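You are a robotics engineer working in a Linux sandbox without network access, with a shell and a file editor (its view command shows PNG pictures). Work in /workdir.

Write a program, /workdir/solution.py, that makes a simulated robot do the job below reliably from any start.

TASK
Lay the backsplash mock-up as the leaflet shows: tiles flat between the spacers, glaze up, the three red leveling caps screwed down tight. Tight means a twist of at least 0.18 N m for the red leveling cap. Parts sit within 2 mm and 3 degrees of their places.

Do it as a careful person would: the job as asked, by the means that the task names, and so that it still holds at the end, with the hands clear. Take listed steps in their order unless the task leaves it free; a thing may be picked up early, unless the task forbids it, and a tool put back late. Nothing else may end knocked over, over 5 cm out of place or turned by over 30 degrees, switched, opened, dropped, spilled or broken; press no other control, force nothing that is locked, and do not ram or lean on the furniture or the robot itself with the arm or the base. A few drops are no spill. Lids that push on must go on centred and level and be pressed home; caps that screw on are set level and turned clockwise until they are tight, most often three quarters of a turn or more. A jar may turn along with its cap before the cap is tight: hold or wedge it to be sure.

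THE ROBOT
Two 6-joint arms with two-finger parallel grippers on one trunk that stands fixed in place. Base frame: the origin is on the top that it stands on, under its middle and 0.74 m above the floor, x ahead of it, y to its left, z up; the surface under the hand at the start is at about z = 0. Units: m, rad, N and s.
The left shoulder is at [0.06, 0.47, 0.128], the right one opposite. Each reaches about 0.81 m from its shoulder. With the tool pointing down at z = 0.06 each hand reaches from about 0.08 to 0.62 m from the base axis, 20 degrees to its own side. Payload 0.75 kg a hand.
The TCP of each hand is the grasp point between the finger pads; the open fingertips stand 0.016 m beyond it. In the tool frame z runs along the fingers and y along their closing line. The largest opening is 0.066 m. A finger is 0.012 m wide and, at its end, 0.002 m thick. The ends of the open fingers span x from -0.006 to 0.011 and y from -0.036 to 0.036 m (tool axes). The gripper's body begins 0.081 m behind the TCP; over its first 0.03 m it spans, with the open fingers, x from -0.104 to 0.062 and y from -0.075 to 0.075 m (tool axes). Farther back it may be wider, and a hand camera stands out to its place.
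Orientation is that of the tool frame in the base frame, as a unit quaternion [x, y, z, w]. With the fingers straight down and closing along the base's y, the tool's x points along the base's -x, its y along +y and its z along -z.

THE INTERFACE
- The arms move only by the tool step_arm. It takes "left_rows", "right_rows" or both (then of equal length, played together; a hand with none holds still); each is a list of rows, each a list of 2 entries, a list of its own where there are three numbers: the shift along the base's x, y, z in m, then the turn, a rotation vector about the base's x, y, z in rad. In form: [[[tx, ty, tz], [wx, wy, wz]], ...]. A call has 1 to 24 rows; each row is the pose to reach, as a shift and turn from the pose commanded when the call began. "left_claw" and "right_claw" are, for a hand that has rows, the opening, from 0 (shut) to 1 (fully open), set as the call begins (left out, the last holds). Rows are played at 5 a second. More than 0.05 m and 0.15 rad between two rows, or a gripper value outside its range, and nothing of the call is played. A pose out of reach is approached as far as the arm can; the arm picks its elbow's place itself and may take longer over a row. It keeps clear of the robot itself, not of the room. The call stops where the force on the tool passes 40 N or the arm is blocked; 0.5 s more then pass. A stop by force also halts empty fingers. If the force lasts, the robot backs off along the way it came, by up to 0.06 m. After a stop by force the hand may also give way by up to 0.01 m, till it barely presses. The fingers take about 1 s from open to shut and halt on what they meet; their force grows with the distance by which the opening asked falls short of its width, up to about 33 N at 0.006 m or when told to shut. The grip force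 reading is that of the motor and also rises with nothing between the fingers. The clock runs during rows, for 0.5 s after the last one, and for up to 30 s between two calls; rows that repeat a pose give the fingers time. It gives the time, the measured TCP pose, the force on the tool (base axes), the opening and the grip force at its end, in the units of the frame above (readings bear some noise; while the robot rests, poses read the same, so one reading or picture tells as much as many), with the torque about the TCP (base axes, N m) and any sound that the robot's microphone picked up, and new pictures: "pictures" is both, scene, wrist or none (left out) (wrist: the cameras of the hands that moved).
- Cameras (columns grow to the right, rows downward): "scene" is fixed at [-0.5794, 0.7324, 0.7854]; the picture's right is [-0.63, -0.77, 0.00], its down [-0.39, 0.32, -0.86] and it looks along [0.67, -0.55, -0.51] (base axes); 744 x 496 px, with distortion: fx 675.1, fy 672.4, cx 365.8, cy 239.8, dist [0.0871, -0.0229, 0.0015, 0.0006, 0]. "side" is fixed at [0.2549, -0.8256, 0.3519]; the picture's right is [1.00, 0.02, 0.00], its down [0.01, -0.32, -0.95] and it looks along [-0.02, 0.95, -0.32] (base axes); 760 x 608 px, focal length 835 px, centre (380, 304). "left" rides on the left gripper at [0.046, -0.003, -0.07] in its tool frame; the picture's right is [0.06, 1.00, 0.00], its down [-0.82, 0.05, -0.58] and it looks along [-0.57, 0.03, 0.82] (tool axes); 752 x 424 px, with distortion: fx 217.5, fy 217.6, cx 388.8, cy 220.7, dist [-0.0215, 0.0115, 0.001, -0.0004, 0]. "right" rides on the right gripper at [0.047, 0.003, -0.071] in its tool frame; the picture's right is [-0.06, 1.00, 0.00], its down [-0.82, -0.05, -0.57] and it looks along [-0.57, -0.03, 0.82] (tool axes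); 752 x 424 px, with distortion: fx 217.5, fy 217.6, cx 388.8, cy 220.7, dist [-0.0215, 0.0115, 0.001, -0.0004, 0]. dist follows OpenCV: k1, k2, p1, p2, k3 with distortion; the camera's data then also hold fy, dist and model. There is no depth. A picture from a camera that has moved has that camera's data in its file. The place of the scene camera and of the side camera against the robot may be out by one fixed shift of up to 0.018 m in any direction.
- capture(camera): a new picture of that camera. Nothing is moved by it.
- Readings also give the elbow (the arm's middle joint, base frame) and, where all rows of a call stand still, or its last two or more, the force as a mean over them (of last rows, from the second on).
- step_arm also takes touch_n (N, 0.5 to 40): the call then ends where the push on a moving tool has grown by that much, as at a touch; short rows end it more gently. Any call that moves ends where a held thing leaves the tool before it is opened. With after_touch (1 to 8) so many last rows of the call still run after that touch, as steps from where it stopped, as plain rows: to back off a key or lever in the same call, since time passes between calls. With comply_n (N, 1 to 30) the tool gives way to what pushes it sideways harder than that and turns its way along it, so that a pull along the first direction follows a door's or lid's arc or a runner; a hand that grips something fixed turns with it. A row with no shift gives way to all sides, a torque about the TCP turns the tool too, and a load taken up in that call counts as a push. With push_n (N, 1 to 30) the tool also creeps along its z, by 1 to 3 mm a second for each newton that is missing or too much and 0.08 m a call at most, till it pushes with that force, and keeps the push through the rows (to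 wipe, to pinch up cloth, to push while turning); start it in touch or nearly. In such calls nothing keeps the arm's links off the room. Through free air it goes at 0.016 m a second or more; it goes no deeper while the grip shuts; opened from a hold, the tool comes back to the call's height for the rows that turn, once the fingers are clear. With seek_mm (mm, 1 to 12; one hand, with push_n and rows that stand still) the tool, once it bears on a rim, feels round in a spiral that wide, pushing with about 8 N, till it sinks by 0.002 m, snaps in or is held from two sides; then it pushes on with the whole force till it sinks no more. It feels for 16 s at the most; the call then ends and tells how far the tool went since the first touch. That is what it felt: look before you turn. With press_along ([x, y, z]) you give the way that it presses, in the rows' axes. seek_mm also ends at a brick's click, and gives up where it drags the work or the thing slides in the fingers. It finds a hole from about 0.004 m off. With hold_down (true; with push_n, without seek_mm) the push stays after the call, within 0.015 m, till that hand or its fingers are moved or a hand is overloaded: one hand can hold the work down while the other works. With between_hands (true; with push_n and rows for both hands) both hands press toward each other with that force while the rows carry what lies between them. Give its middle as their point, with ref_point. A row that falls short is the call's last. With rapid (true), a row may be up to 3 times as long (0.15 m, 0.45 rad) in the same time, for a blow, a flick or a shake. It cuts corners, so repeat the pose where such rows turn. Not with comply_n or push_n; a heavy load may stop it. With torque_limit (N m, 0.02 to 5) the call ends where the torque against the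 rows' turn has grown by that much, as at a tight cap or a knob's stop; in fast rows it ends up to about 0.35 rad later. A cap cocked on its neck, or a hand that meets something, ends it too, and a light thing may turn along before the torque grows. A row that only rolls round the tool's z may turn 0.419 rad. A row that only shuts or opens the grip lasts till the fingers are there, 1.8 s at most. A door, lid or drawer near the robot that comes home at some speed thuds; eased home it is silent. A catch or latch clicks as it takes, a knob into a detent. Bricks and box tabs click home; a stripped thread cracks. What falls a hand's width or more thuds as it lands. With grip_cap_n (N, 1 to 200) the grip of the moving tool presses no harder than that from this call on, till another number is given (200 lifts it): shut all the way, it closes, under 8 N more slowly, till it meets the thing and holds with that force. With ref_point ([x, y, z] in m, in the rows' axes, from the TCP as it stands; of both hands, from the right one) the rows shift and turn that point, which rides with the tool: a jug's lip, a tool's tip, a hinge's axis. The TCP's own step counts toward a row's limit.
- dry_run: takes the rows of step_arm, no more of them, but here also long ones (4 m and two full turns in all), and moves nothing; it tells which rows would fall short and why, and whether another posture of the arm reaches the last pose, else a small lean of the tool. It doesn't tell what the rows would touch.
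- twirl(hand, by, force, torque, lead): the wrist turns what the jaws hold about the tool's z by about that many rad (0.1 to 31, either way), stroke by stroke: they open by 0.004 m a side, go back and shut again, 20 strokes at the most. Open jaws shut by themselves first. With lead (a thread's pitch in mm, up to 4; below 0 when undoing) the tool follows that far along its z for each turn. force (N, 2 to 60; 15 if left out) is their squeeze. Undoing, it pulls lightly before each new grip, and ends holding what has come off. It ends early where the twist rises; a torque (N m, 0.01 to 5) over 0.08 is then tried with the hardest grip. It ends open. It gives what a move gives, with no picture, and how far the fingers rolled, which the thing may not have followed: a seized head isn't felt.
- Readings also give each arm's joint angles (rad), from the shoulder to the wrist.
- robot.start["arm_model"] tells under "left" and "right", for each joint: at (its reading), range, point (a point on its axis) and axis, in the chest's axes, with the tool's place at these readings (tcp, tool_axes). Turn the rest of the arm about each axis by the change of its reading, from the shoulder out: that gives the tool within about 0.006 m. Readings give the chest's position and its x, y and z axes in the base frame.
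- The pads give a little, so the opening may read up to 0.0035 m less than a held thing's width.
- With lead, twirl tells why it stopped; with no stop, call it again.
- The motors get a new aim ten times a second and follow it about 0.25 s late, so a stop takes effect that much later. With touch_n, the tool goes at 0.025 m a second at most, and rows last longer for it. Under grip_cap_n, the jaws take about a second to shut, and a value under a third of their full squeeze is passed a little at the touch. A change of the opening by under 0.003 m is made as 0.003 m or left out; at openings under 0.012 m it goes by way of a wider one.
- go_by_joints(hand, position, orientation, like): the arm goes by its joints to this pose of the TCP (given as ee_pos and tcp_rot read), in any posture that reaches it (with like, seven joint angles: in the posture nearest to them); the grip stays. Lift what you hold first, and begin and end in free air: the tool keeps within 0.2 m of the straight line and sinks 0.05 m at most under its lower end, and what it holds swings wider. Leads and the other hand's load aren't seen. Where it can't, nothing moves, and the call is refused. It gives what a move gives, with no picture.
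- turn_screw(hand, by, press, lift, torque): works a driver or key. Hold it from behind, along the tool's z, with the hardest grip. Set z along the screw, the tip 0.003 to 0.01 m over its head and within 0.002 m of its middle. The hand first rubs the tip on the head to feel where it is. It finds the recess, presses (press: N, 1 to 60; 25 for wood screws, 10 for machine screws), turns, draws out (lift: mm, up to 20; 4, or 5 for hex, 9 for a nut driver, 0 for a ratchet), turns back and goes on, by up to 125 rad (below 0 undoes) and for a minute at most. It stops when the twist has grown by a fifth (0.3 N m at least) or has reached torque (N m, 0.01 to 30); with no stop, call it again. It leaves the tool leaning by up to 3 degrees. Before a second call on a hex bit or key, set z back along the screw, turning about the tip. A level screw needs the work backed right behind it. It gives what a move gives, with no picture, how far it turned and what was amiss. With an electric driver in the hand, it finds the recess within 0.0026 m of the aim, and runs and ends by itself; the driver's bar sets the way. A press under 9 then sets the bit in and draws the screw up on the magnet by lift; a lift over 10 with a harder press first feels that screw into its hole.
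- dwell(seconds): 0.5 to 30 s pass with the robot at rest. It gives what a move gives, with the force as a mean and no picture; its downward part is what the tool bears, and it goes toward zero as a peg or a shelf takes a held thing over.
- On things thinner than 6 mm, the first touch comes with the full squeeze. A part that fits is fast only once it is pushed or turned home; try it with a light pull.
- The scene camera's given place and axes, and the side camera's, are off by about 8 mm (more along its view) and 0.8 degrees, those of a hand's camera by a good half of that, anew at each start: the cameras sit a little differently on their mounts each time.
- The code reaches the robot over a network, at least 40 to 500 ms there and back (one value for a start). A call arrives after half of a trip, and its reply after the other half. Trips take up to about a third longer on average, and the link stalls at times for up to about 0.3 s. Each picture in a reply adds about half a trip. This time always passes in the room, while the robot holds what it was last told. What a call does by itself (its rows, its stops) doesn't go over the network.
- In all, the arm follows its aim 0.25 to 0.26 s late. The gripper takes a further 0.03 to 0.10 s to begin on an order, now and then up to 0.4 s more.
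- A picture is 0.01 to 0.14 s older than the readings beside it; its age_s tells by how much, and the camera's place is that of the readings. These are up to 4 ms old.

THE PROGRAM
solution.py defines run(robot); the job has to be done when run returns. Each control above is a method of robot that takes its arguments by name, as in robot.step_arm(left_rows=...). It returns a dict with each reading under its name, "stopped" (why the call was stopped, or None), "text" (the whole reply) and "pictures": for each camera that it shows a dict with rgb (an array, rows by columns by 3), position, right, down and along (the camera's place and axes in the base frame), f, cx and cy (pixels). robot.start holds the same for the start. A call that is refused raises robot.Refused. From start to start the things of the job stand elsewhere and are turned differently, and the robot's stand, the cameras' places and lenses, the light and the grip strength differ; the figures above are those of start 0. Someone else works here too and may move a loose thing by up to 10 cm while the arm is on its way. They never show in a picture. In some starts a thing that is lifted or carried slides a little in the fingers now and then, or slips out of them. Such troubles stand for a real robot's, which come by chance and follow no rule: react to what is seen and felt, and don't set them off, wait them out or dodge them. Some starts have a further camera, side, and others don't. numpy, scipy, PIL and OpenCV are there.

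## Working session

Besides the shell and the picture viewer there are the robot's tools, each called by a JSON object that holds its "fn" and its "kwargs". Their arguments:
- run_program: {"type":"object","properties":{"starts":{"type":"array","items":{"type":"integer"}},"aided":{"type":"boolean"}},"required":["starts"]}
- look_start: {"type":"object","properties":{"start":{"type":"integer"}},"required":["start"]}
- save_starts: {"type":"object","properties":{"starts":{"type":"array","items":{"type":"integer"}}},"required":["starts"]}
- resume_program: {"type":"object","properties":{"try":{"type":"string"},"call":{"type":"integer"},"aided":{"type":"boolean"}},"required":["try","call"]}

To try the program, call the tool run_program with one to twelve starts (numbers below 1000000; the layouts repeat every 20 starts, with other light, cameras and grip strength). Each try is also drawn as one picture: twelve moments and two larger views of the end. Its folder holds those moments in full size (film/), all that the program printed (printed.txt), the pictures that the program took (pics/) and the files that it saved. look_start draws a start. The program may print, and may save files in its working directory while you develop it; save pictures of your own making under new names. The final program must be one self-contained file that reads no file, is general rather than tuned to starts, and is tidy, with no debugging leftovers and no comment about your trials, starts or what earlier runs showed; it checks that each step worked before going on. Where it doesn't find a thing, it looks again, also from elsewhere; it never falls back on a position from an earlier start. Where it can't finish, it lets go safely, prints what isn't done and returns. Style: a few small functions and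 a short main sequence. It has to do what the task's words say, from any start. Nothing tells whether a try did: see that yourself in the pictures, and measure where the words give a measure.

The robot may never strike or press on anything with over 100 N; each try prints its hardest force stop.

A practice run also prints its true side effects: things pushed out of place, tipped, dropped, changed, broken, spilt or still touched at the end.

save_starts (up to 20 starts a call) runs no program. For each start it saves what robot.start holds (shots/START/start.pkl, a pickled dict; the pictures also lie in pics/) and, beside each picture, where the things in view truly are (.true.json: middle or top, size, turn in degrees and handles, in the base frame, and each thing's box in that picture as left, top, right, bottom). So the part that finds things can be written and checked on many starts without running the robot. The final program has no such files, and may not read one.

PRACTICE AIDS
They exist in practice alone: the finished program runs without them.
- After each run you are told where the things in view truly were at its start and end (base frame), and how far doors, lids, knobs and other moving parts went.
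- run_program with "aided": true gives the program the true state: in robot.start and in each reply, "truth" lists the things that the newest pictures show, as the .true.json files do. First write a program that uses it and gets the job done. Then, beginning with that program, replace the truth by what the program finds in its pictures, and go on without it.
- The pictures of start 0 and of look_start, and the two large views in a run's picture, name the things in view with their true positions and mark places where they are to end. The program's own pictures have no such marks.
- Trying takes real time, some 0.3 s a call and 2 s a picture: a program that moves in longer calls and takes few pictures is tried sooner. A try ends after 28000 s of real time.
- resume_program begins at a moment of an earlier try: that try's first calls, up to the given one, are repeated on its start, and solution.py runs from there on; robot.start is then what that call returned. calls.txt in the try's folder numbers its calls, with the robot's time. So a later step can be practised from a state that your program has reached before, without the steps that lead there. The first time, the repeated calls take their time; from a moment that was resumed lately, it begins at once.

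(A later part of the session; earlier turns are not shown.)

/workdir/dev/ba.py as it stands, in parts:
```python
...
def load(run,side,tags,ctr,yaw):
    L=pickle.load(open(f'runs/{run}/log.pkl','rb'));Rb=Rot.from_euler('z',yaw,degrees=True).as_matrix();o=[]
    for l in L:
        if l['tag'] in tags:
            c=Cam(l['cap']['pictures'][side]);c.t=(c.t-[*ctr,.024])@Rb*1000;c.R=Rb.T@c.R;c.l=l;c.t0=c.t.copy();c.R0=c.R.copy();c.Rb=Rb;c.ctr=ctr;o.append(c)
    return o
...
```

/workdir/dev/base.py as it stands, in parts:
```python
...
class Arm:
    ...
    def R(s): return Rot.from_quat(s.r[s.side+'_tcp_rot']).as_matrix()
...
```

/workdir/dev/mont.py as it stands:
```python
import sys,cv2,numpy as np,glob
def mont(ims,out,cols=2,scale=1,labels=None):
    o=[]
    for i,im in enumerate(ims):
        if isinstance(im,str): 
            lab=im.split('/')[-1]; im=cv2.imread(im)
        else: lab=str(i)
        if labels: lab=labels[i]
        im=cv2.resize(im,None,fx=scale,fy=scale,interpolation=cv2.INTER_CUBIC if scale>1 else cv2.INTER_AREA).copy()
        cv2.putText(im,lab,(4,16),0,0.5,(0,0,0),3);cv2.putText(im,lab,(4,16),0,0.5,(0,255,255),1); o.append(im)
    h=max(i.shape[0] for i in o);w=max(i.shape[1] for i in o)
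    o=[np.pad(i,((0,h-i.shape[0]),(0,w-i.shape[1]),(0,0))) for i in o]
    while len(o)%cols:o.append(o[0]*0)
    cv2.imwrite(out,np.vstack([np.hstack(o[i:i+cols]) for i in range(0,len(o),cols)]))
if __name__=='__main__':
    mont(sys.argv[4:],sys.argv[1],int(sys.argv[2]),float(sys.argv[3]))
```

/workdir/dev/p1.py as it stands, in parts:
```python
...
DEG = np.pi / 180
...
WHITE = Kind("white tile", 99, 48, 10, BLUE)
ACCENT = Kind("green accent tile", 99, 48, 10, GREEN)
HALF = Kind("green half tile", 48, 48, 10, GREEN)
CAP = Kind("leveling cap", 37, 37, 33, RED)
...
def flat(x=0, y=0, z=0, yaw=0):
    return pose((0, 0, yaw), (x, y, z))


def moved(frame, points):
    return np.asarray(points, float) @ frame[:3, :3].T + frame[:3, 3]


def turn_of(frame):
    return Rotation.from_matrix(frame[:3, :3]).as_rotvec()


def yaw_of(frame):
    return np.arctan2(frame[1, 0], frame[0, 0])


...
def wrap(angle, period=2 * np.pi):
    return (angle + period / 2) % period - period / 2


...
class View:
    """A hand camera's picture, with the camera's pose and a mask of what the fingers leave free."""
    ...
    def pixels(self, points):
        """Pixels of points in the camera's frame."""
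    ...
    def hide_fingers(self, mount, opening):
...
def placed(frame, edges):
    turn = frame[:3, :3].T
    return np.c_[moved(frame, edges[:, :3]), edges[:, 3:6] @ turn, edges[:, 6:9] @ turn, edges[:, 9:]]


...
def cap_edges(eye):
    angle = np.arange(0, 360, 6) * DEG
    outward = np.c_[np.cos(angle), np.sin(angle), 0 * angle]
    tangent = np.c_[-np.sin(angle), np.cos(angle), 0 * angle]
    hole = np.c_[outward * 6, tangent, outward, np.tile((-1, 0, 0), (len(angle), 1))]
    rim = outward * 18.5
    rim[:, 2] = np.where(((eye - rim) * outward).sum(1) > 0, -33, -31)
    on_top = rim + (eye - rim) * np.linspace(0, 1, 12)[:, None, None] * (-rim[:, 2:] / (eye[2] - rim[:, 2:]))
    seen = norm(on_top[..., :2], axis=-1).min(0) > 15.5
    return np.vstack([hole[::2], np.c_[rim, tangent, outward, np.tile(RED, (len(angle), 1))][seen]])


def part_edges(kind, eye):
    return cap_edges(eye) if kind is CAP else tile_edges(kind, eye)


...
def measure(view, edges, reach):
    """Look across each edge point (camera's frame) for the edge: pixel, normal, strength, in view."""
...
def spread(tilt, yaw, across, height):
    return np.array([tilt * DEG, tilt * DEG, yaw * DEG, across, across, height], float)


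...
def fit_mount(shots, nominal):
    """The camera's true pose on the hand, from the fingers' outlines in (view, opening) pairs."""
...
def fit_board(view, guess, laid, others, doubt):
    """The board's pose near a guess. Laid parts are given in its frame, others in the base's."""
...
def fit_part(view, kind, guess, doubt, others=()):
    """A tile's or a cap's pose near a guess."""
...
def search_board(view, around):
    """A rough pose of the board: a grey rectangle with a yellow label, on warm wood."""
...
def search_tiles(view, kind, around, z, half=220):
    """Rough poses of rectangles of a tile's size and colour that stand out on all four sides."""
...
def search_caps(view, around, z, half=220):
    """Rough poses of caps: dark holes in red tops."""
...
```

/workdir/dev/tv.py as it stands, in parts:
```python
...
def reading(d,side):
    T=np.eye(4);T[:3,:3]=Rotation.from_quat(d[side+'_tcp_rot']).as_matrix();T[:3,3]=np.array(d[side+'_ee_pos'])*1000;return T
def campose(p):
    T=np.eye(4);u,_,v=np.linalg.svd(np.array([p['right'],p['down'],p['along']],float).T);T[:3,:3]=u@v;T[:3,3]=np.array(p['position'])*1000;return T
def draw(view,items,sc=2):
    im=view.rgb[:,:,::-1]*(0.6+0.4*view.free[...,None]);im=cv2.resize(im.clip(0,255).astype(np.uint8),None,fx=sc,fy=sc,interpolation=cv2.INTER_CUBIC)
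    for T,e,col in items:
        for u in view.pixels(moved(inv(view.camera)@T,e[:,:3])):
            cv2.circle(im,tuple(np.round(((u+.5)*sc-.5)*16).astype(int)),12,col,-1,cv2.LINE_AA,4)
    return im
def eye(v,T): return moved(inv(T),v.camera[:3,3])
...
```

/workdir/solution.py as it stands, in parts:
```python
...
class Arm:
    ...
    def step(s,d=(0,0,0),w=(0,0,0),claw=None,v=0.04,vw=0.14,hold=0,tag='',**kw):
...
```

View /workdir/pics/a.png

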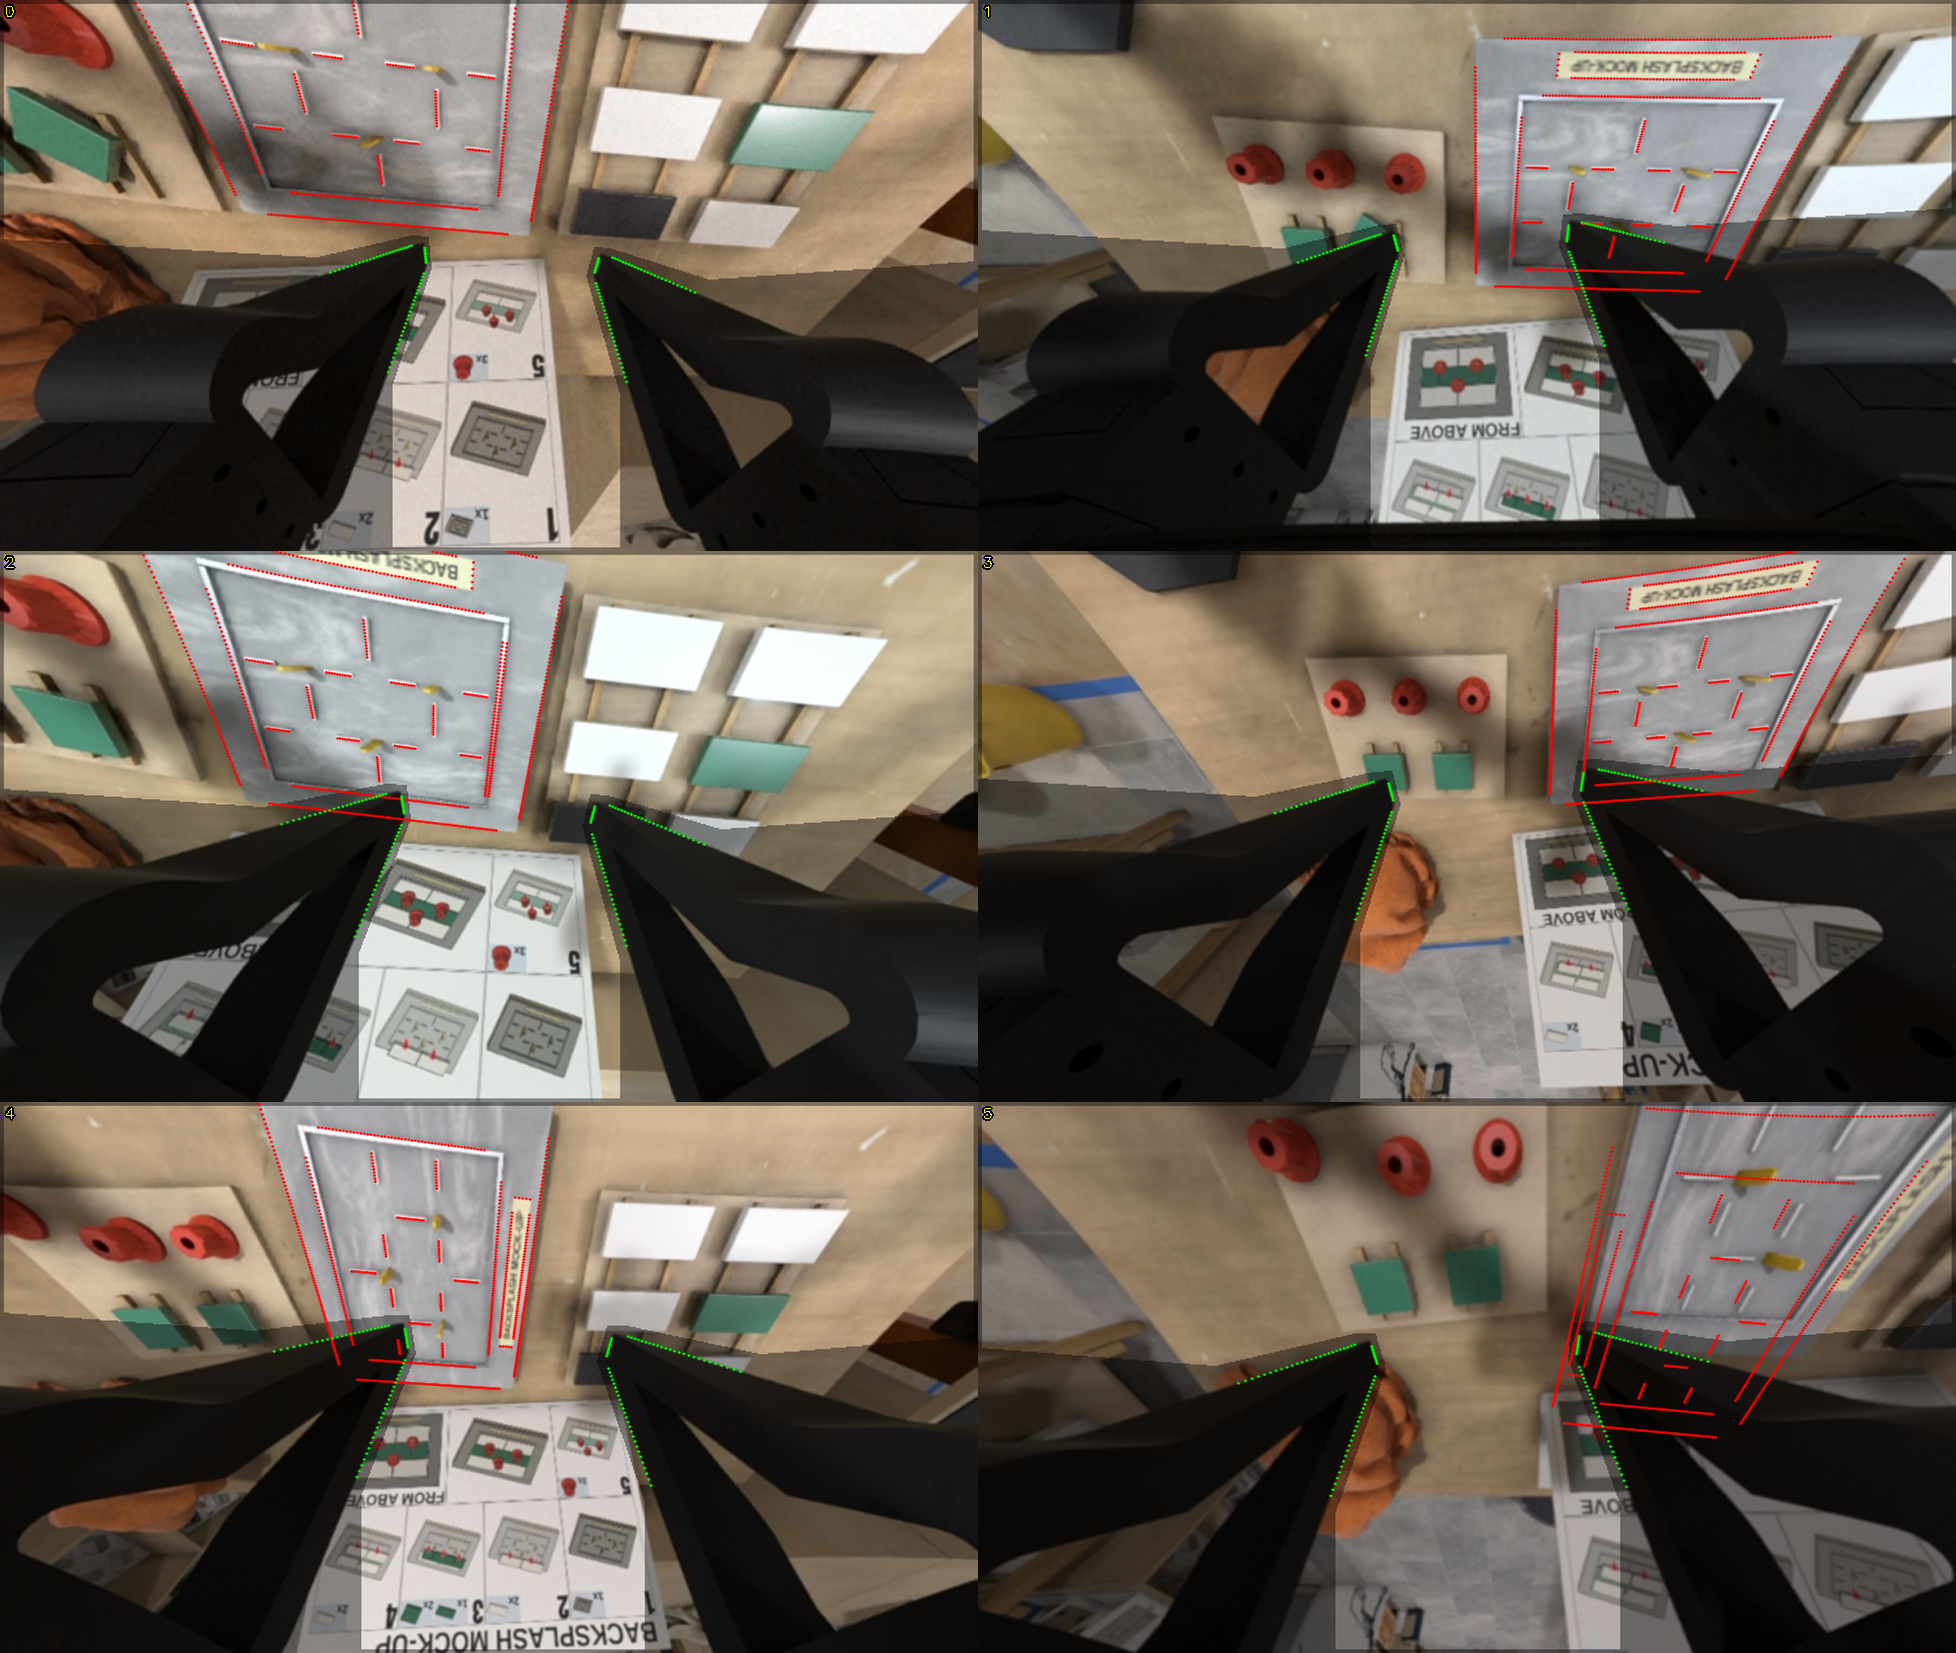

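```bash
cd /workdir; cat > dev/tv2.py <<'EOF'
from tv import *
ims=[]
names={WHITE:None} if 0 else None
for s in range(20):
    d=pickle.load(open(f'shots/{s}/start.pkl','rb'))
    for side in('left','right'):
        p=d['pictures'][side];Xn=inv(reading(d,side))@campose(p);w=d[side+'_opening']*1000
        v=View(p);m=fit_mount([(v,w)],Xn)
        v.camera=reading(d,side)@m.frame;v.hide_fingers(m.frame,w)
        g=search_board(v,(320,0));b=fit_board(v,g,[],[],spread(4,3,8,12))
        if b.share<.65: continue
        tr=json.load(open(f'shots/{s}/pics/000_{side}.true.json'))['things']
        tb=[t for t in tr if 'backer' in t['name']][0]
        B=flat(*np.array(tb['centre'][:2])*1000,28,tb['yaw']*DEG)@flat(0,4.75)
        if abs(wrap(yaw_of(B)-yaw_of(b.frame)))>1: continue
        v.camera=B@inv(b.frame)@v.camera
        items=[];t0=time.time();o=f'{s} {side[0]}'
        for kind,key in ((WHITE,'white'),(ACCENT,'green acc')) if side=='left' else ((HALF,'half'),(CAP,'cap')):
            c=search_caps(v,(330,-280),42) if kind is CAP else search_tiles(v,kind,(340,280 if side=='left' else -280),26)
            P=np.array([t['centre'] for t in tr if key in t['name']]).reshape(-1,3)*1000
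            o+=f'\n    {key}:'
            for g in c[:7]:
                f=fit_part(v,kind,g,spread(.5,3,3,4));e=f.frame[:2,3]-P[:,:2];e=e[norm(e,axis=1).argmin()] if len(e) else np.zeros(2)
                o+=' [%.0f %.0f z%.1f h%d s%.2f]'%(*e,f.frame[2,3],f.hits,f.share)
                items.append((f.frame,part_edges(kind,eye(v,f.frame)),(0,0,255) if f.share<.7 else (255,0,0)))
        print(o,'t%.1f'%(time.time()-t0))
        if s in (0,3,9): ims.append(draw(v,items,1.3))
mont(ims,'pics/a.png',2)
EOF
python dev/tv2.py | head -64
```

```text
0 l
    white: [3 -1 z24.7 h144 s1.00] [2 -0 z24.4 h144 s1.00] [-78 7 z19.0 h102 s0.71] [19 41 z27.6 h41 s0.29] [-20 49 z29.5 h35 s0.25] [23 -161 z27.2 h77 s0.54] [167 -200 z22.4 h22 s0.15]
    green acc: [4 3 z20.9 h144 s1.00] [79 -137 z25.2 h46 s0.32] [-3 -133 z25.0 h71 s0.49] t0.8
0 r
    half: [223 40 z26.7 h34 s0.37] [225 102 z23.0 h30 s0.33] [209 74 z28.6 h22 s0.24]
    cap: [-3 3 z44.3 h52 s0.74] [-3 2 z45.3 h49 s0.72] [-3 2 z46.2 h49 s0.72] t0.3
1 l
    white: [1 -1 z25.2 h144 s1.00] [3 -1 z24.8 h144 s1.00] [2 -0 z24.6 h144 s1.00] [14 40 z26.7 h28 s0.22] [15 -154 z25.4 h63 s0.44] [-20 43 z21.8 h27 s0.19] [26 -24 z27.5 h31 s0.22]
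    green acc: [4 2 z21.2 h144 s1.00] [1 -134 z27.0 h102 s0.71] [-80 -133 z27.2 h64 s0.45] [-79 -2 z26.5 h108 s0.75] t0.7
1 r
    half: [-1 -0 z18.8 h92 s1.00] [-3 2 z23.0 h62 s1.00]
    cap: [-2 2 z41.7 h44 s0.64] [-3 2 z44.2 h50 s0.72] [-2 2 z43.8 h49 s0.72] [174 -46 z42.3 h27 s0.40] t0.3
2 l
    white: [-2 -1 z21.3 h144 s1.00] [-4 -1 z20.6 h144 s1.00] [-3 0 z22.1 h110 s1.00] [154 -79 z25.7 h33 s0.23] [16 42 z28.4 h36 s0.25] [155 -101 z27.1 h69 s0.49] [22 -147 z26.5 h62 s0.44]
    green acc: [-4 1 z19.6 h144 s1.00] [-86 -132 z23.1 h87 s0.61] t0.6
3 l
    white: [1 -2 z23.2 h144 s1.00] [2 -3 z22.6 h144 s1.00] [22 -153 z29.3 h71 s0.50] [163 -102 z29.3 h84 s0.59] [26 41 z27.6 h46 s0.32] [0 -2 z23.6 h96 s1.00] [196 -61 z21.6 h62 s0.43]
    green acc: [2 -2 z21.5 h131 s1.00] [-81 -134 z24.9 h90 s0.63] [-80 -5 z25.0 h90 s0.63] t0.7
3 r
    half: [-3 1 z19.7 h92 s1.00] [-13 5 z25.8 h13 s0.21] [240 64 z23.8 h25 s0.28]
    cap: [-3 2 z43.2 h49 s0.71] [-1 2 z42.1 h43 s0.63] [-4 3 z42.9 h50 s0.71] [195 49 z41.6 h15 s0.22] t0.3
5 l
    white: [-2 -1 z22.8 h144 s1.00] [-0 -2 z22.2 h144 s1.00] [-2 -3 z19.9 h144 s1.00] [75 -30 z29.5 h50 s0.35] [11 36 z24.6 h30 s0.21] [24 -31 z28.0 h41 s0.29] [-25 40 z27.4 h29 s0.20]
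    green acc: [-2 1 z16.8 h143 s0.99] [-83 -133 z19.7 h140 s0.97] [-1 -132 z20.0 h135 s0.94] [-84 -1 z17.3 h140 s0.98] [-15 -66 z24.3 h14 s0.10] t0.8
5 r
    half: [-1 3 z19.3 h92 s1.00] [-1 4 z22.0 h89 s0.98]
    cap: [0 5 z44.0 h40 s0.66] [176 -35 z43.1 h15 s0.22] [165 28 z44.1 h16 s0.24] t0.3
6 l
    white: [-2 -0 z24.5 h144 s1.00] [74 -26 z28.9 h51 s0.36] [13 39 z24.9 h33 s0.23] [-26 41 z29.6 h31 s0.22] [22 -27 z27.9 h21 s0.17] [16 -21 z25.0 h15 s0.11] [147 -101 z29.1 h58 s0.43]
    green acc: [-2 2 z21.7 h144 s1.00] t0.7
7 l
    white: [-1 0 z23.7 h144 s1.00] [-2 0 z23.2 h134 s1.00] [-1 0 z23.5 h129 s1.00] [81 1 z18.7 h95 s0.66] [22 -26 z26.5 h34 s0.24] [19 40 z27.8 h32 s0.25] [-21 43 z28.5 h33 s0.23]
    green acc: [-1 3 z20.6 h144 s1.00] [-8 -132 z24.5 h94 s0.66] [-90 -128 z24.0 h91 s0.72] [-84 4 z23.3 h99 s0.74] t0.8
7 r
    half: [4 -1 z25.5 h91 s0.99] [0 1 z31.1 h80 s0.88]
    cap: [2 -0 z41.2 h43 s0.64] [3 -1 z46.4 h44 s0.63] [3 -0 z44.4 h36 s0.54] [214 36 z42.3 h25 s0.44] t0.3
8 l
    white: [1 -1 z23.7 h144 s1.00] [1 -0 z23.3 h144 s1.00] [1 -0 z22.1 h144 s1.00] [78 -22 z29.0 h50 s0.35] [28 -24 z27.4 h37 s0.26] [-12 36 z25.7 h22 s0.15] [153 -106 z25.8 h91 s0.64]
    green acc: [2 1 z21.2 h144 s1.00] [-73 -138 z24.3 h47 s0.33] [9 -133 z25.3 h86 s0.60] [-80 -7 z24.6 h56 s0.39] t0.8
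8 r
    half: [10 10 z9.4 h70 s0.76] [8 9 z12.1 h75 s0.82]
    cap: [12 14 z38.2 h41 s0.61] [12 10 z38.9 h48 s0.71] t0.2
9 l
    white: [-2 -0 z24.8 h144 s1.00] [-1 -0 z24.2 h144 s1.00] [-3 0 z23.7 h144 s1.00] [12 42 z25.4 h36 s0.25] [172 -45 z29.1 h95 s0.66] [-21 44 z23.6 h27 s0.19] [-1 -148 z25.4 h66 s0.46]
    green acc: [-2 1 z22.9 h144 s1.00] t0.7
9 r
    half: [-0 2 z22.8 h92 s1.00] [1 1 z21.2 h84 s1.00]
    cap: [1 3 z42.9 h50 s0.72] [1 0 z43.0 h48 s0.71] [1 2 z43.6 h47 s0.69] t0.3
10 l
    white: [1 -2 z27.1 h144 s1.00] [1 -1 z26.4 h143 s0.99] [2 -0 z26.2 h144 s1.00] [26 -22 z26.8 h25 s0.18] [16 40 z25.8 h35 s0.25] [22 45 z27.5 h23 s0.17] [-20 44 z21.4 h25 s0.18]
    green acc: [3 1 z23.4 h144 s1.00] [0 -134 z28.1 h85 s0.60] [-80 -133 z28.3 h45 s0.32] t0.7
10 r
    half: [-1 -1 z22.0 h92 s1.00] [-1 3 z27.3 h17 s0.27]
    cap: [-2 -0 z44.5 h49 s0.71] [-1 -0 z43.2 h38 s0.56] [-1 -1 z43.0 h50 s0.71] t0.3
11 l
    white: [-1 -0 z25.0 h143 s0.99] [-1 -0 z24.3 h144 s1.00] [-1 -0 z24.0 h144 s1.00] [-2 0 z24.4 h108 s1.00] [82 4 z19.7 h110 s0.77] [13 42 z25.9 h40 s0.28] [25 -20 z24.6 h46 s0.33]
    green acc: [-0 2 z21.7 h144 s1.00] [-1 -132 z25.2 h104 s0.73] [-83 -0 z23.8 h87 s0.60] [-83 -132 z23.8 h79 s0.55] [80 -133 z26.6 h28 s0.28] t0.8
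11 r
    half: [0 1 z22.8 h92 s1.00] [1 0 z24.3 h74 s1.00]
    cap: [1 2 z44.7 h46 s0.68] [0 2 z44.1 h51 s0.74] [-0 1 z41.9 h39 s0.57] [233 -23 z41.1 h13 s0.20] t0.3
12 l
    white: [-0 -1 z24.1 h144 s1.00] [-81 2 z17.8 h110 s0.77] [13 40 z25.0 h33 s0.23] [167 -58 z26.3 h85 s0.59] [44 -144 z21.0 h30 s0.21] [-16 40 z25.2 h27 s0.19] [24 -26 z29.4 h24 s0.19]
    green acc: [1 2 z20.6 h144 s1.00] [4 -133 z23.9 h93 s0.65] t0.7
12 r
```

```bash
cd /workdir; cat > dev/tv3.py <<'EOF'
from tv import *
L=pickle.load(open('runs/003_start1/log.pkl','rb'))
def view(i,mount=None):
    l=L[i];side=l['side'];p=l['cap']['pictures'][side];R=reading(l['state'],side);w=l['state'][side+'_opening']*1000
    v=View(p);m=fit_mount([(v,w)],inv(R)@campose(p));print(i,m.share,m.frame[:3,3]);v.camera=R@m.frame;v.hide_fingers(m.frame,w);return v
ims=[]
for i in (0,16,17):
    v=view(i);items=[]
    for g in search_caps(v,(330,-280),42)[:3]:
        f=fit_part(v,CAP,g,spread(3,.1,4,6));e=part_edges(CAP,eye(v,f.frame));E=placed(inv(v.camera)@f.frame,e)
        t,n,s,fr=measure(v,E,3);sc=norm(v.pixels(E[:,:3]+E[:,6:9])-v.pixels(E[:,:3]),axis=1);r=((t-v.pixels(E[:,:3]))*n).sum(1)/sc
        print(f.frame[:3,3],np.degrees(turn_of(f.frame)),f.share,'hole',np.median(r[:30]).round(2),r[:30].std().round(2),'rim',r[30:][fr[30:]].round(1)[::2]);items.append((f.frame,e,(255,255,0)))
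    for g in search_tiles(v,HALF,(330,-280),26)[:2]:
        f=fit_part(v,HALF,g,spread(3,3,4,6));print('half',f.frame[:3,3],np.degrees(turn_of(f.frame@flat(yaw=-yaw_of(f.frame)))),f.share);items.append((f.frame,part_edges(HALF,eye(v,f.frame)),(255,0,255)))
    ims.append(draw(v,items,3)[0:1000,650:1650])
mont(ims[1:],'pics/a.png',2)
EOF
python dev/tv3.py
```

```text
0 0.9918032786885246 [ 44.91   2.28 -72.97]
[ 280.3  -353.8    47.66] [-0.21  0.71 -0.  ] 0.7313432835820896 hole -1.42 1.06 rim [ 0.5  0.1  0.2  0.1  0.4  0.1  0.   0.1 -0.   0.1  0.1  0.1  0.4 -0.3  0.1  0.1 -0.   0.2  0.3]
[ 282.5  -283.23   48.09] [ 0.44  0.23 -0.  ] 0.7352941176470589 hole -1.47 1.06 rim [ 0.1  0.3  0.   0.3  0.1  0.   0.2 -0.1 -0.3  0.1 -0.4  0.3  0.3  0.3 -0.  -0.   0.5  0.4  0.5]
[ 284.66 -211.37   47.14] [ 0.16 -1.03 -0.  ] 0.7391304347826086 hole -1.5 1.07 rim [ 0.2  0.3  0.1  0.2 -0.   0.   0.1  0.1 -0.  -0.1 -0.3  0.1  0.   0.   0.2  0.4  0.4  0.2  0.2  0.1]
half [ 367.69 -328.24   25.61] [ 0.58 -0.74  0.  ] 1.0
half [ 372.16 -245.33   26.46] [-0.89  0.16  0.  ] 0.3818775703167093
16 0.9918032786885246 [ 44.92   2.27 -72.96]
[ 286.51 -288.42   44.34] [-0.11  0.87  0.  ] 0.5925925925925926 hole -0.33 0.99 rim [ 0.2 -0.   0.2  0.1  0.4  0.6  0.5  0.7  0.7  0.7]
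[ 284.65 -357.49   47.67] [-2.47  1.65 -0.  ] 0.6716417910447762 hole -0.37 0.86 rim [ 0.1 -0.2 -0.1  0.1 -0.3  0.   0.2  0.1 -0.3  0.3 -0.1 -0.   0.   0.1  0.   0.1  0.   0.2]
[ 287.83 -218.37   47.34] [ 0.22  0.11 -0.  ] 0.6716417910447762 hole 0.05 0.78 rim [ 0.1  0.1  0.   0.   0.1 -0.  -0.2 -0.1 -0.   0.2 -0.1  0.  -0.  -0.1 -0.1  0.1 -0.  -0.   0. ]
half [ 368.48 -333.29   27.39] [-2.56  1.63 -0.03] 0.9485945634438958
half [ 370.83 -245.55   29.19] [ 0.5  -0.14  0.  ] 0.1298002698528233
17 0.8583657346353722 [ 44.83   2.21 -73.04]
[ 283.45 -284.11   48.18] [-0.18 -0.71 -0.  ] 0.676923076923077 hole -0.24 0.83 rim [-0.  -0.1  0.   0.1  0.1 -0.  -0.1 -0.  -0.  -0.1  0.   0.   0.  -0.2  0.   0.1  0. ]
[ 542.48 -382.05   32.19] [ 0.74 -0.7  -0.  ] 0.40581636025872014 hole -1.68 1.81 rim [ 2.5  0.3  0.6  2.9  4.1  0.8  2.3  1.9 -0.6 -1.6 -1.3  0.4  1.9  2.2  4.9  3.1  2.1 -2.8 -0.1  0.5  1.5]
[ 440.73 -335.94   35.41] [-0.55  0.81 -0.  ] 0.4478568031674339 hole 0.09 1.29 rim [ 0.3  0.4  0.4 -0.6 -1.1 -0.6 -1.8 -3.9  2.4  0.7 -0.2 -0.4 -0.1  0.8  2.3 -1.5  0.8  2.8  0.7 -0.1]
half [ 370.84 -330.11   24.47] [-0.05 -1.28 -0.  ] 1.0
half [ 372.81 -242.21   24.46] [-0.64 -1.21 -0.01] 0.9988533025065427
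```

View /workdir/pics/a.png

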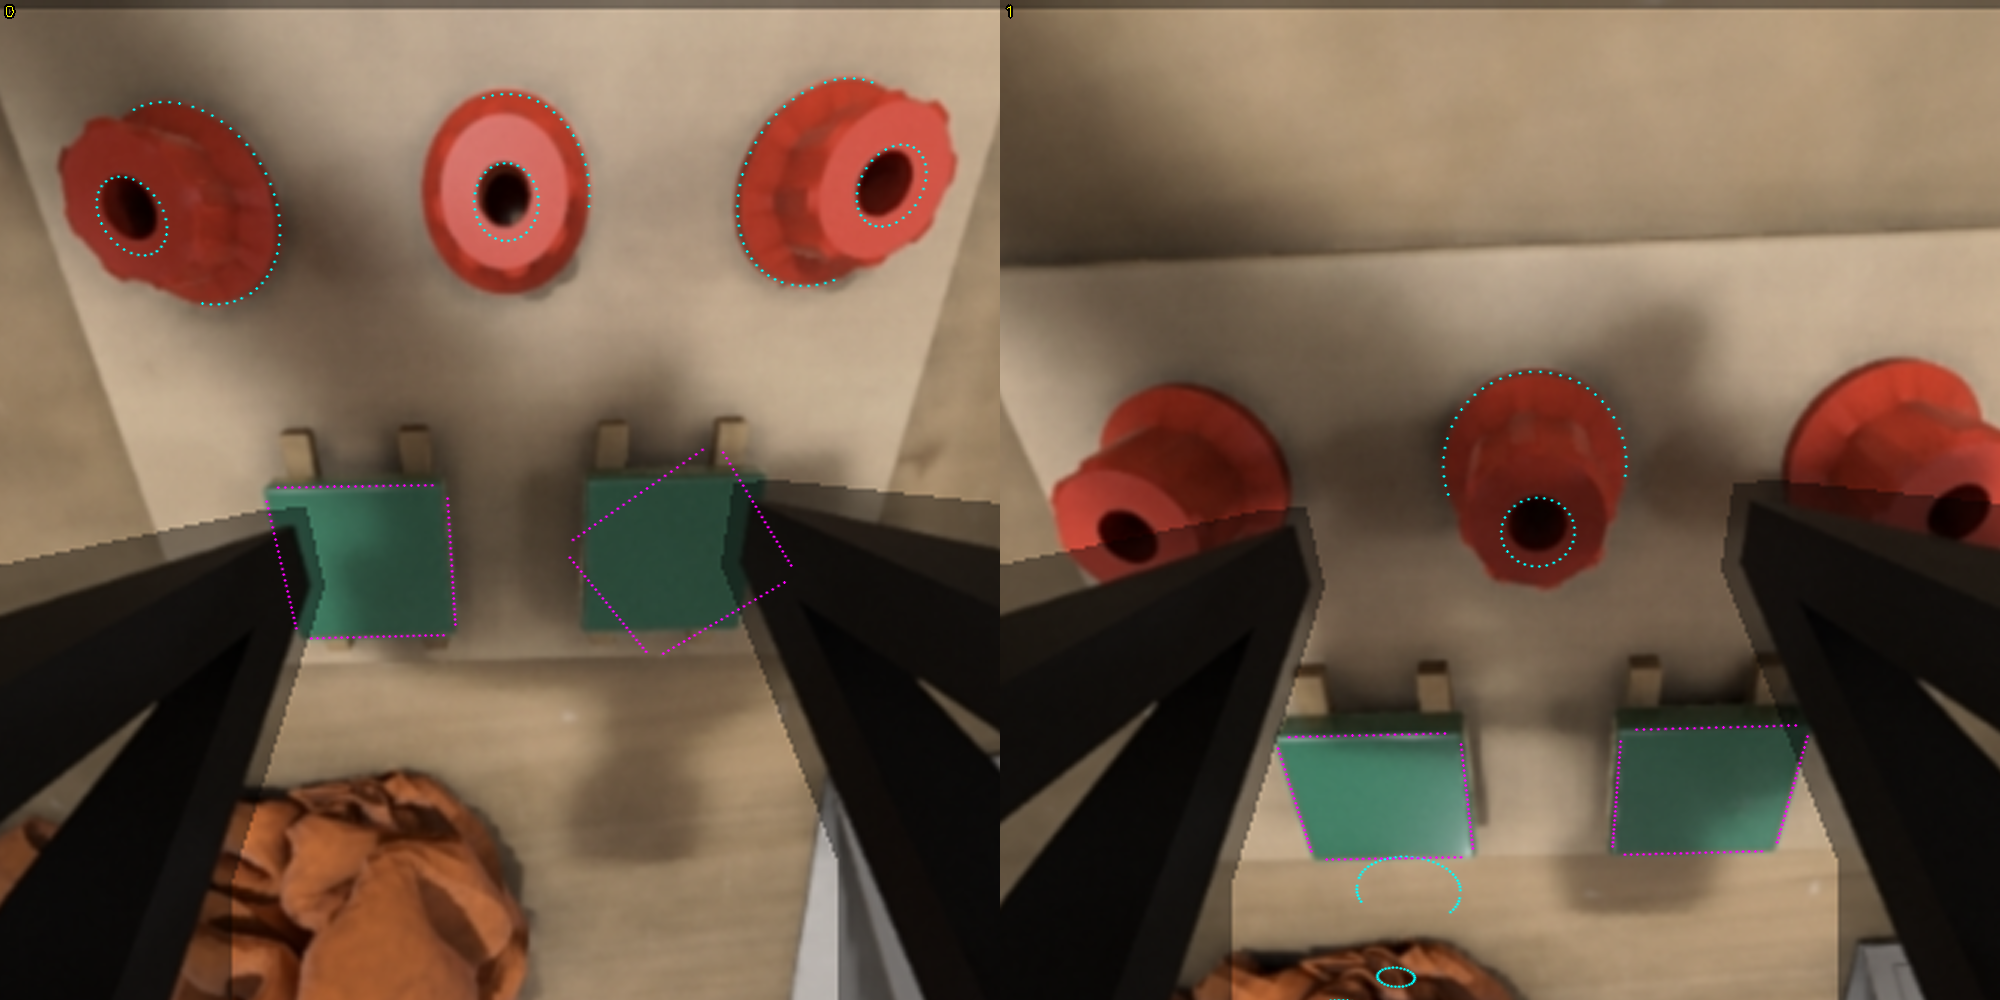

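```bash
cd /workdir; sed -i 's/hole = np.c_\[outward \* 6,/hole = np.c_[outward * 4.6,/' dev/p1.py
cat > dev/p2.py <<'EOF'


# ---------------------------------------------------------------- the hands

DOWN = np.diag([-1.0, 1, -1, 1])
SLACK = np.array([2.5, 12, 4, 2, 2, 2]) / 1000
FULL_OPENING = 66.0


class Trouble(Exception):
    """A step that did not work."""


def above(frame, height):
    return flat(z=height) @ frame


def gap(target, frame):
    """Shift and turn, in the base's axes, from a frame to a target."""
    return np.r_[(target - frame)[:3, 3], turn_of(target @ inv(frame))]


class Hand:
    """One arm: its readings, what its camera has shown of their errors, and its moves."""

    def __init__(self, robot, side):
        self.robot, self.side, self.state = robot, side, robot.start
        self.model = robot.start["arm_model"][side]
        self.shoulder = np.array(self.model["point"][0][:2]) * 1000
        self.lean, self.drop, self.lag = np.zeros(3), 0.0, np.zeros(6)
        picture = robot.start["pictures"][side]
        axes = Rotation.from_matrix(np.array([picture[axis] for axis in ("right", "down", "along")]).T)
        self.mount = inv(self.reading) @ pose(axes.as_rotvec(), np.array(picture["position"]) * 1000)
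        self.board = None

    def read(self, name):
        return np.array(self.state[f"{self.side}_{name}"])

    @property
    def opening(self):
        return float(self.read("opening")) * 1000

    @property
    def reading(self):
        return pose(Rotation.from_quat(self.read("tcp_rot")).as_rotvec(), self.read("ee_pos") * 1000)

    @property
    def pose(self):
        """The reading, corrected for the lean and the height error seen so far."""
        frame = self.reading
        frame[:3, :3] = pose(moved(flat(yaw=self.bearing(frame)), self.lean))[:3, :3] @ frame[:3, :3]
        return above(frame, -self.drop)

    def bearing(self, frame):
        return np.arctan2(*(frame[:2, 3] - self.shoulder)[::-1])

    def roll(self, frame):
        """The wrist's roll for a tool pose: 0 with the camera toward the shoulder."""
        return wrap(yaw_of(frame @ DOWN) - self.bearing(frame))

    def stretch(self, frame):
        """How far the wrist is from the shoulder at a tool pose."""
        return norm(moved(frame, (0, 0, -200)) - (*self.shoulder, 128))

    def jacobian(self):
        frame, columns = np.eye(4), []
        for axis, point, zero, angle in zip(*(self.model[key] for key in ("axis", "point", "at")), self.read("joint angles")):
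            if any(axis):
                point = np.array(point) * 1000
                columns.append((frame[:3, :3] @ axis, moved(frame, point)))
                frame = frame @ pose(np.multiply(axis, angle - zero), point) @ pose(shift=-point)
        tcp = moved(frame, np.array(self.model["tcp"]) * 1000)
        return np.array([np.r_[np.cross(axis, tcp - point), axis] for axis, point in columns]).T

    def play(self, rows, opening=None, **options):
        """Play rows of shift and turn, and keep track of how far friction holds each joint back."""
        before = self.reading
        orders = {f"{self.side}_rows": [[list(row[:3] / 1000), list(row[3:])] for row in np.array(rows, float)]}
        if opening is not None:
            orders[f"{self.side}_claw"] = opening / FULL_OPENING
        self.state = self.robot.step_arm(**orders, **options)
        missed = gap(pose(rows[-1][3:]) @ before, self.reading)
        missed[:3] = rows[-1][:3] - (self.reading - before)[:3, 3]
        self.lag = np.clip(self.lag + np.linalg.lstsq(self.jacobian(), missed, rcond=None)[0], -SLACK, SLACK)
        return self.state["stopped"]

    def travel(self, target, pace=40, **options):
        """Go straight to a pose, rolling the wrist the way that its range allows."""
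        start = self.pose
        spin = self.roll(target) - self.roll(start) + wrap(self.bearing(target) - self.bearing(start))
        shift, tilt = (target - start)[:3, 3], turn_of(target @ inv(flat(yaw=spin) @ start))
        count = int(1.25 * max(norm(shift) / pace, (abs(spin) + norm(tilt)) / 0.145)) + 1
        share = np.linspace(0, 1, count + 1)
        share -= np.sin(2 * np.pi * share) / (8 * np.pi)
        turns = [pose(tilt * part) @ flat(yaw=spin * part) for part in share]
        for first in range(0, count, 18):
            rows = [np.r_[shift * (share[i] - share[first]), turn_of(turns[i] @ turns[first].T)]
                    for i in range(first + 1, min(first + 18, count) + 1)]
            if self.play(rows, **options):
                raise Trouble(f"the {self.side} arm was stopped: {self.state['stopped']}")

    def nudge(self, step, pace=8, **options):
        """Make a small step, taking up each joint's slack in the way that it has to turn."""
        jacobian = self.jacobian()
        joints = np.linalg.lstsq(jacobian, step, rcond=None)[0]
        needed = abs(joints) * norm(jacobian * np.array([1, 1, 1, 50, 50, 50])[:, None], axis=0) > 0.4
        slack = jacobian @ ((np.sign(joints) * SLACK - self.lag) * needed)
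        count = int(max(norm(step[:3]) / pace, norm(step[3:]) / 0.06)) + 1
        return self.play([slack + step * (i + 1) / count for i in range(count)], **options)
EOF
cat > dev/e4.py <<'EOF'
import pickle
def run(robot):
    np.set_printoptions(suppress=True,linewidth=200,precision=1)
    L,R=Hand(robot,'left'),Hand(robot,'right')
    L.travel(flat(250,330,220)@DOWN)
    rs=np.random.RandomState(0);D=[]
    for base in (flat(300,-20,110,1.2),flat(250,-280,110,1.2)):
        R.travel(base@DOWN)
        for mode in range(4):
            out=[]
            for k in range(8):
                t=base@pose(rs.randn(3)*.02,rs.randn(3)*[4,4,8])@DOWN;es=[]
                for it in range(4):
                    g=gap(t,R.pose);lag=R.lag.copy();J=R.jacobian()
                    if mode==0: R.play([g])
                    elif mode==1: R.nudge(g)
                    else:
                        j=np.linalg.solve(J,g);need=abs(j)*norm(J*np.array([1,1,1,50,50,50])[:,None],axis=0)>.4
                        s=g+J@((np.sign(j)*SLACK-lag)*need)
                        R.play([s-J@(np.sign(j)*need*[2,6,4,3,3,3])/1000*2,s] if mode==2 else [s,s,s,s])
                    e=gap(t,R.pose);es.append([norm(e[:2]),abs(e[2]),norm(e[3:5])/DEG,abs(e[5])/DEG]);D.append((mode,J,lag,g,e,R.lag.copy()))
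                out.append(es)
            print(mode,np.sqrt((np.array(out)**2).mean(0)).round(2).tolist())
    pickle.dump(D,open('d.pkl','wb'))
EOF
cat dev/p1.py dev/p2.py dev/e4.py > solution.py
```

```text
(no output)
```

{"fn": "run_program", "kwargs": {"starts": [0]}}

```text
start 0: the program ran to its end; ended at 296 s after 259 calls; force stops 0; side effects: none; picture: runs/006_start0/film.png
truly, at the start (base frame, m): tile backer board middle [0.29, 0.007, 0.032], turned -94.0 degrees; white field tile middle [0.226, 0.373, 0.021], turned -92.0 degrees; white field tile middle [0.222, 0.241, 0.021], turned -92.0 degrees; white field tile middle [0.303, 0.238, 0.021], turned -92.0 degrees; white field tile middle [0.39, 0.367, 0.021], turned -92.0 degrees; green accent tile middle [0.308, 0.37, 0.021], turned -92.0 degrees; green half tile middle [0.337, -0.251, 0.021], turned 140.0 degrees; green half tile middle [0.341, -0.326, 0.021], turned -96.0 degrees; red leveling cap middle [0.269, -0.203, 0.026], turned -96.0 degrees; red leveling cap middle [0.261, -0.274, 0.026], turned -96.0 degrees; red leveling cap middle [0.253, -0.346, 0.026], turned -96.0 degrees; black accent tile middle [0.385, 0.235, 0.021], turned -92.0 degrees; small tile carrier middle [0.306, -0.279, 0.008], turned -96.0 degrees; wide tile carrier middle [0.306, 0.304, 0.008], turned -92.0 degrees; tile leaflet middle [0.56, -0.038, 0.133], turned -86.0 degrees; orange crew t-shirt middle [0.507, -0.418, 0.044], its own corners (two of the hem, then the upper outer ends) [[0.413, -0.425, 0.003], [0.517, -0.399, 0.002], [0.426, -0.546, 0.012], [0.438, -0.358, 0.001]], the middle of its top edge [0.617, -0.449, 0.005], 12% lying open
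truly, at the end (base frame, m): tile backer board middle [0.29, 0.007, 0.032], turned -94.0 degrees; white field tile middle [0.226, 0.373, 0.021], turned -92.0 degrees; white field tile middle [0.222, 0.241, 0.021], turned -92.0 degrees; white field tile middle [0.303, 0.238, 0.021], turned -92.0 degrees; white field tile middle [0.39, 0.367, 0.021], turned -92.0 degrees; green accent tile middle [0.308, 0.37, 0.021], turned -92.0 degrees; green half tile middle [0.337, -0.251, 0.021], turned 140.0 degrees; green half tile middle [0.341, -0.326, 0.021], turned -96.0 degrees; red leveling cap middle [0.269, -0.203, 0.026], turned -96.0 degrees; red leveling cap middle [0.261, -0.274, 0.026], turned -96.0 degrees; red leveling cap middle [0.253, -0.346, 0.026], turned -96.0 degrees; small tile carrier middle [0.306, -0.279, 0.008], turned -96.0 degrees; wide tile carrier middle [0.306, 0.304, 0.008], turned -92.0 degrees; black accent tile middle [0.385, 0.235, 0.021], turned -92.0 degrees; orange crew t-shirt middle [0.507, -0.418, 0.044], its own corners (two of the hem, then the upper outer ends) [[0.413, -0.425, 0.003], [0.517, -0.399, 0.002], [0.426, -0.546, 0.012], [0.438, -0.358, 0.001]], the middle of its top edge [0.617, -0.449, 0.005], 12% lying open; tile leaflet middle [0.56, -0.038, 0.133], turned -86.0 degrees
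0 [[1.85, 6.09, 0.75, 0.19], [1.64, 1.3, 0.33, 0.2], [1.38, 2.54, 0.3, 0.15], [1.1, 2.87, 0.36, 0.12]]
1 [[1.44, 1.55, 0.38, 0.44], [0.92, 0.58, 0.29, 0.26], [1.12, 0.56, 0.22, 0.21], [0.94, 1.02, 0.21, 0.13]]
2 [[1.2, 1.63, 0.25, 0.29], [0.77, 1.16, 0.23, 0.14], [0.92, 1.3, 0.25, 0.15], [0.95, 0.88, 0.19, 0.14]]
3 [[1.53, 2.17, 0.38, 0.32], [1.02, 1.6, 0.36, 0.11], [0.81, 0.94, 0.22, 0.11], [1.02, 0.97, 0.23, 0.13]]
0 [[1.89, 1.02, 0.44, 0.17], [1.5, 1.2, 0.44, 0.22], [1.01, 0.35, 0.29, 0.17], [0.87, 0.35, 0.25, 0.23]]
1 [[1.2, 1.43, 0.4, 0.34], [0.66, 1.33, 0.32, 0.34], [0.87, 0.78, 0.3, 0.18], [0.65, 1.18, 0.22, 0.22]]
2 [[1.41, 2.03, 0.34, 0.16], [0.78, 0.89, 0.23, 0.13], [0.72, 1.25, 0.27, 0.2], [0.74, 1.1, 0.26, 0.21]]
3 [[1.1, 1.62, 0.4, 0.14], [0.72, 1.03, 0.2, 0.17], [0.84, 1.72, 0.32, 0.17], [1.23, 0.64, 0.26, 0.09]]
```

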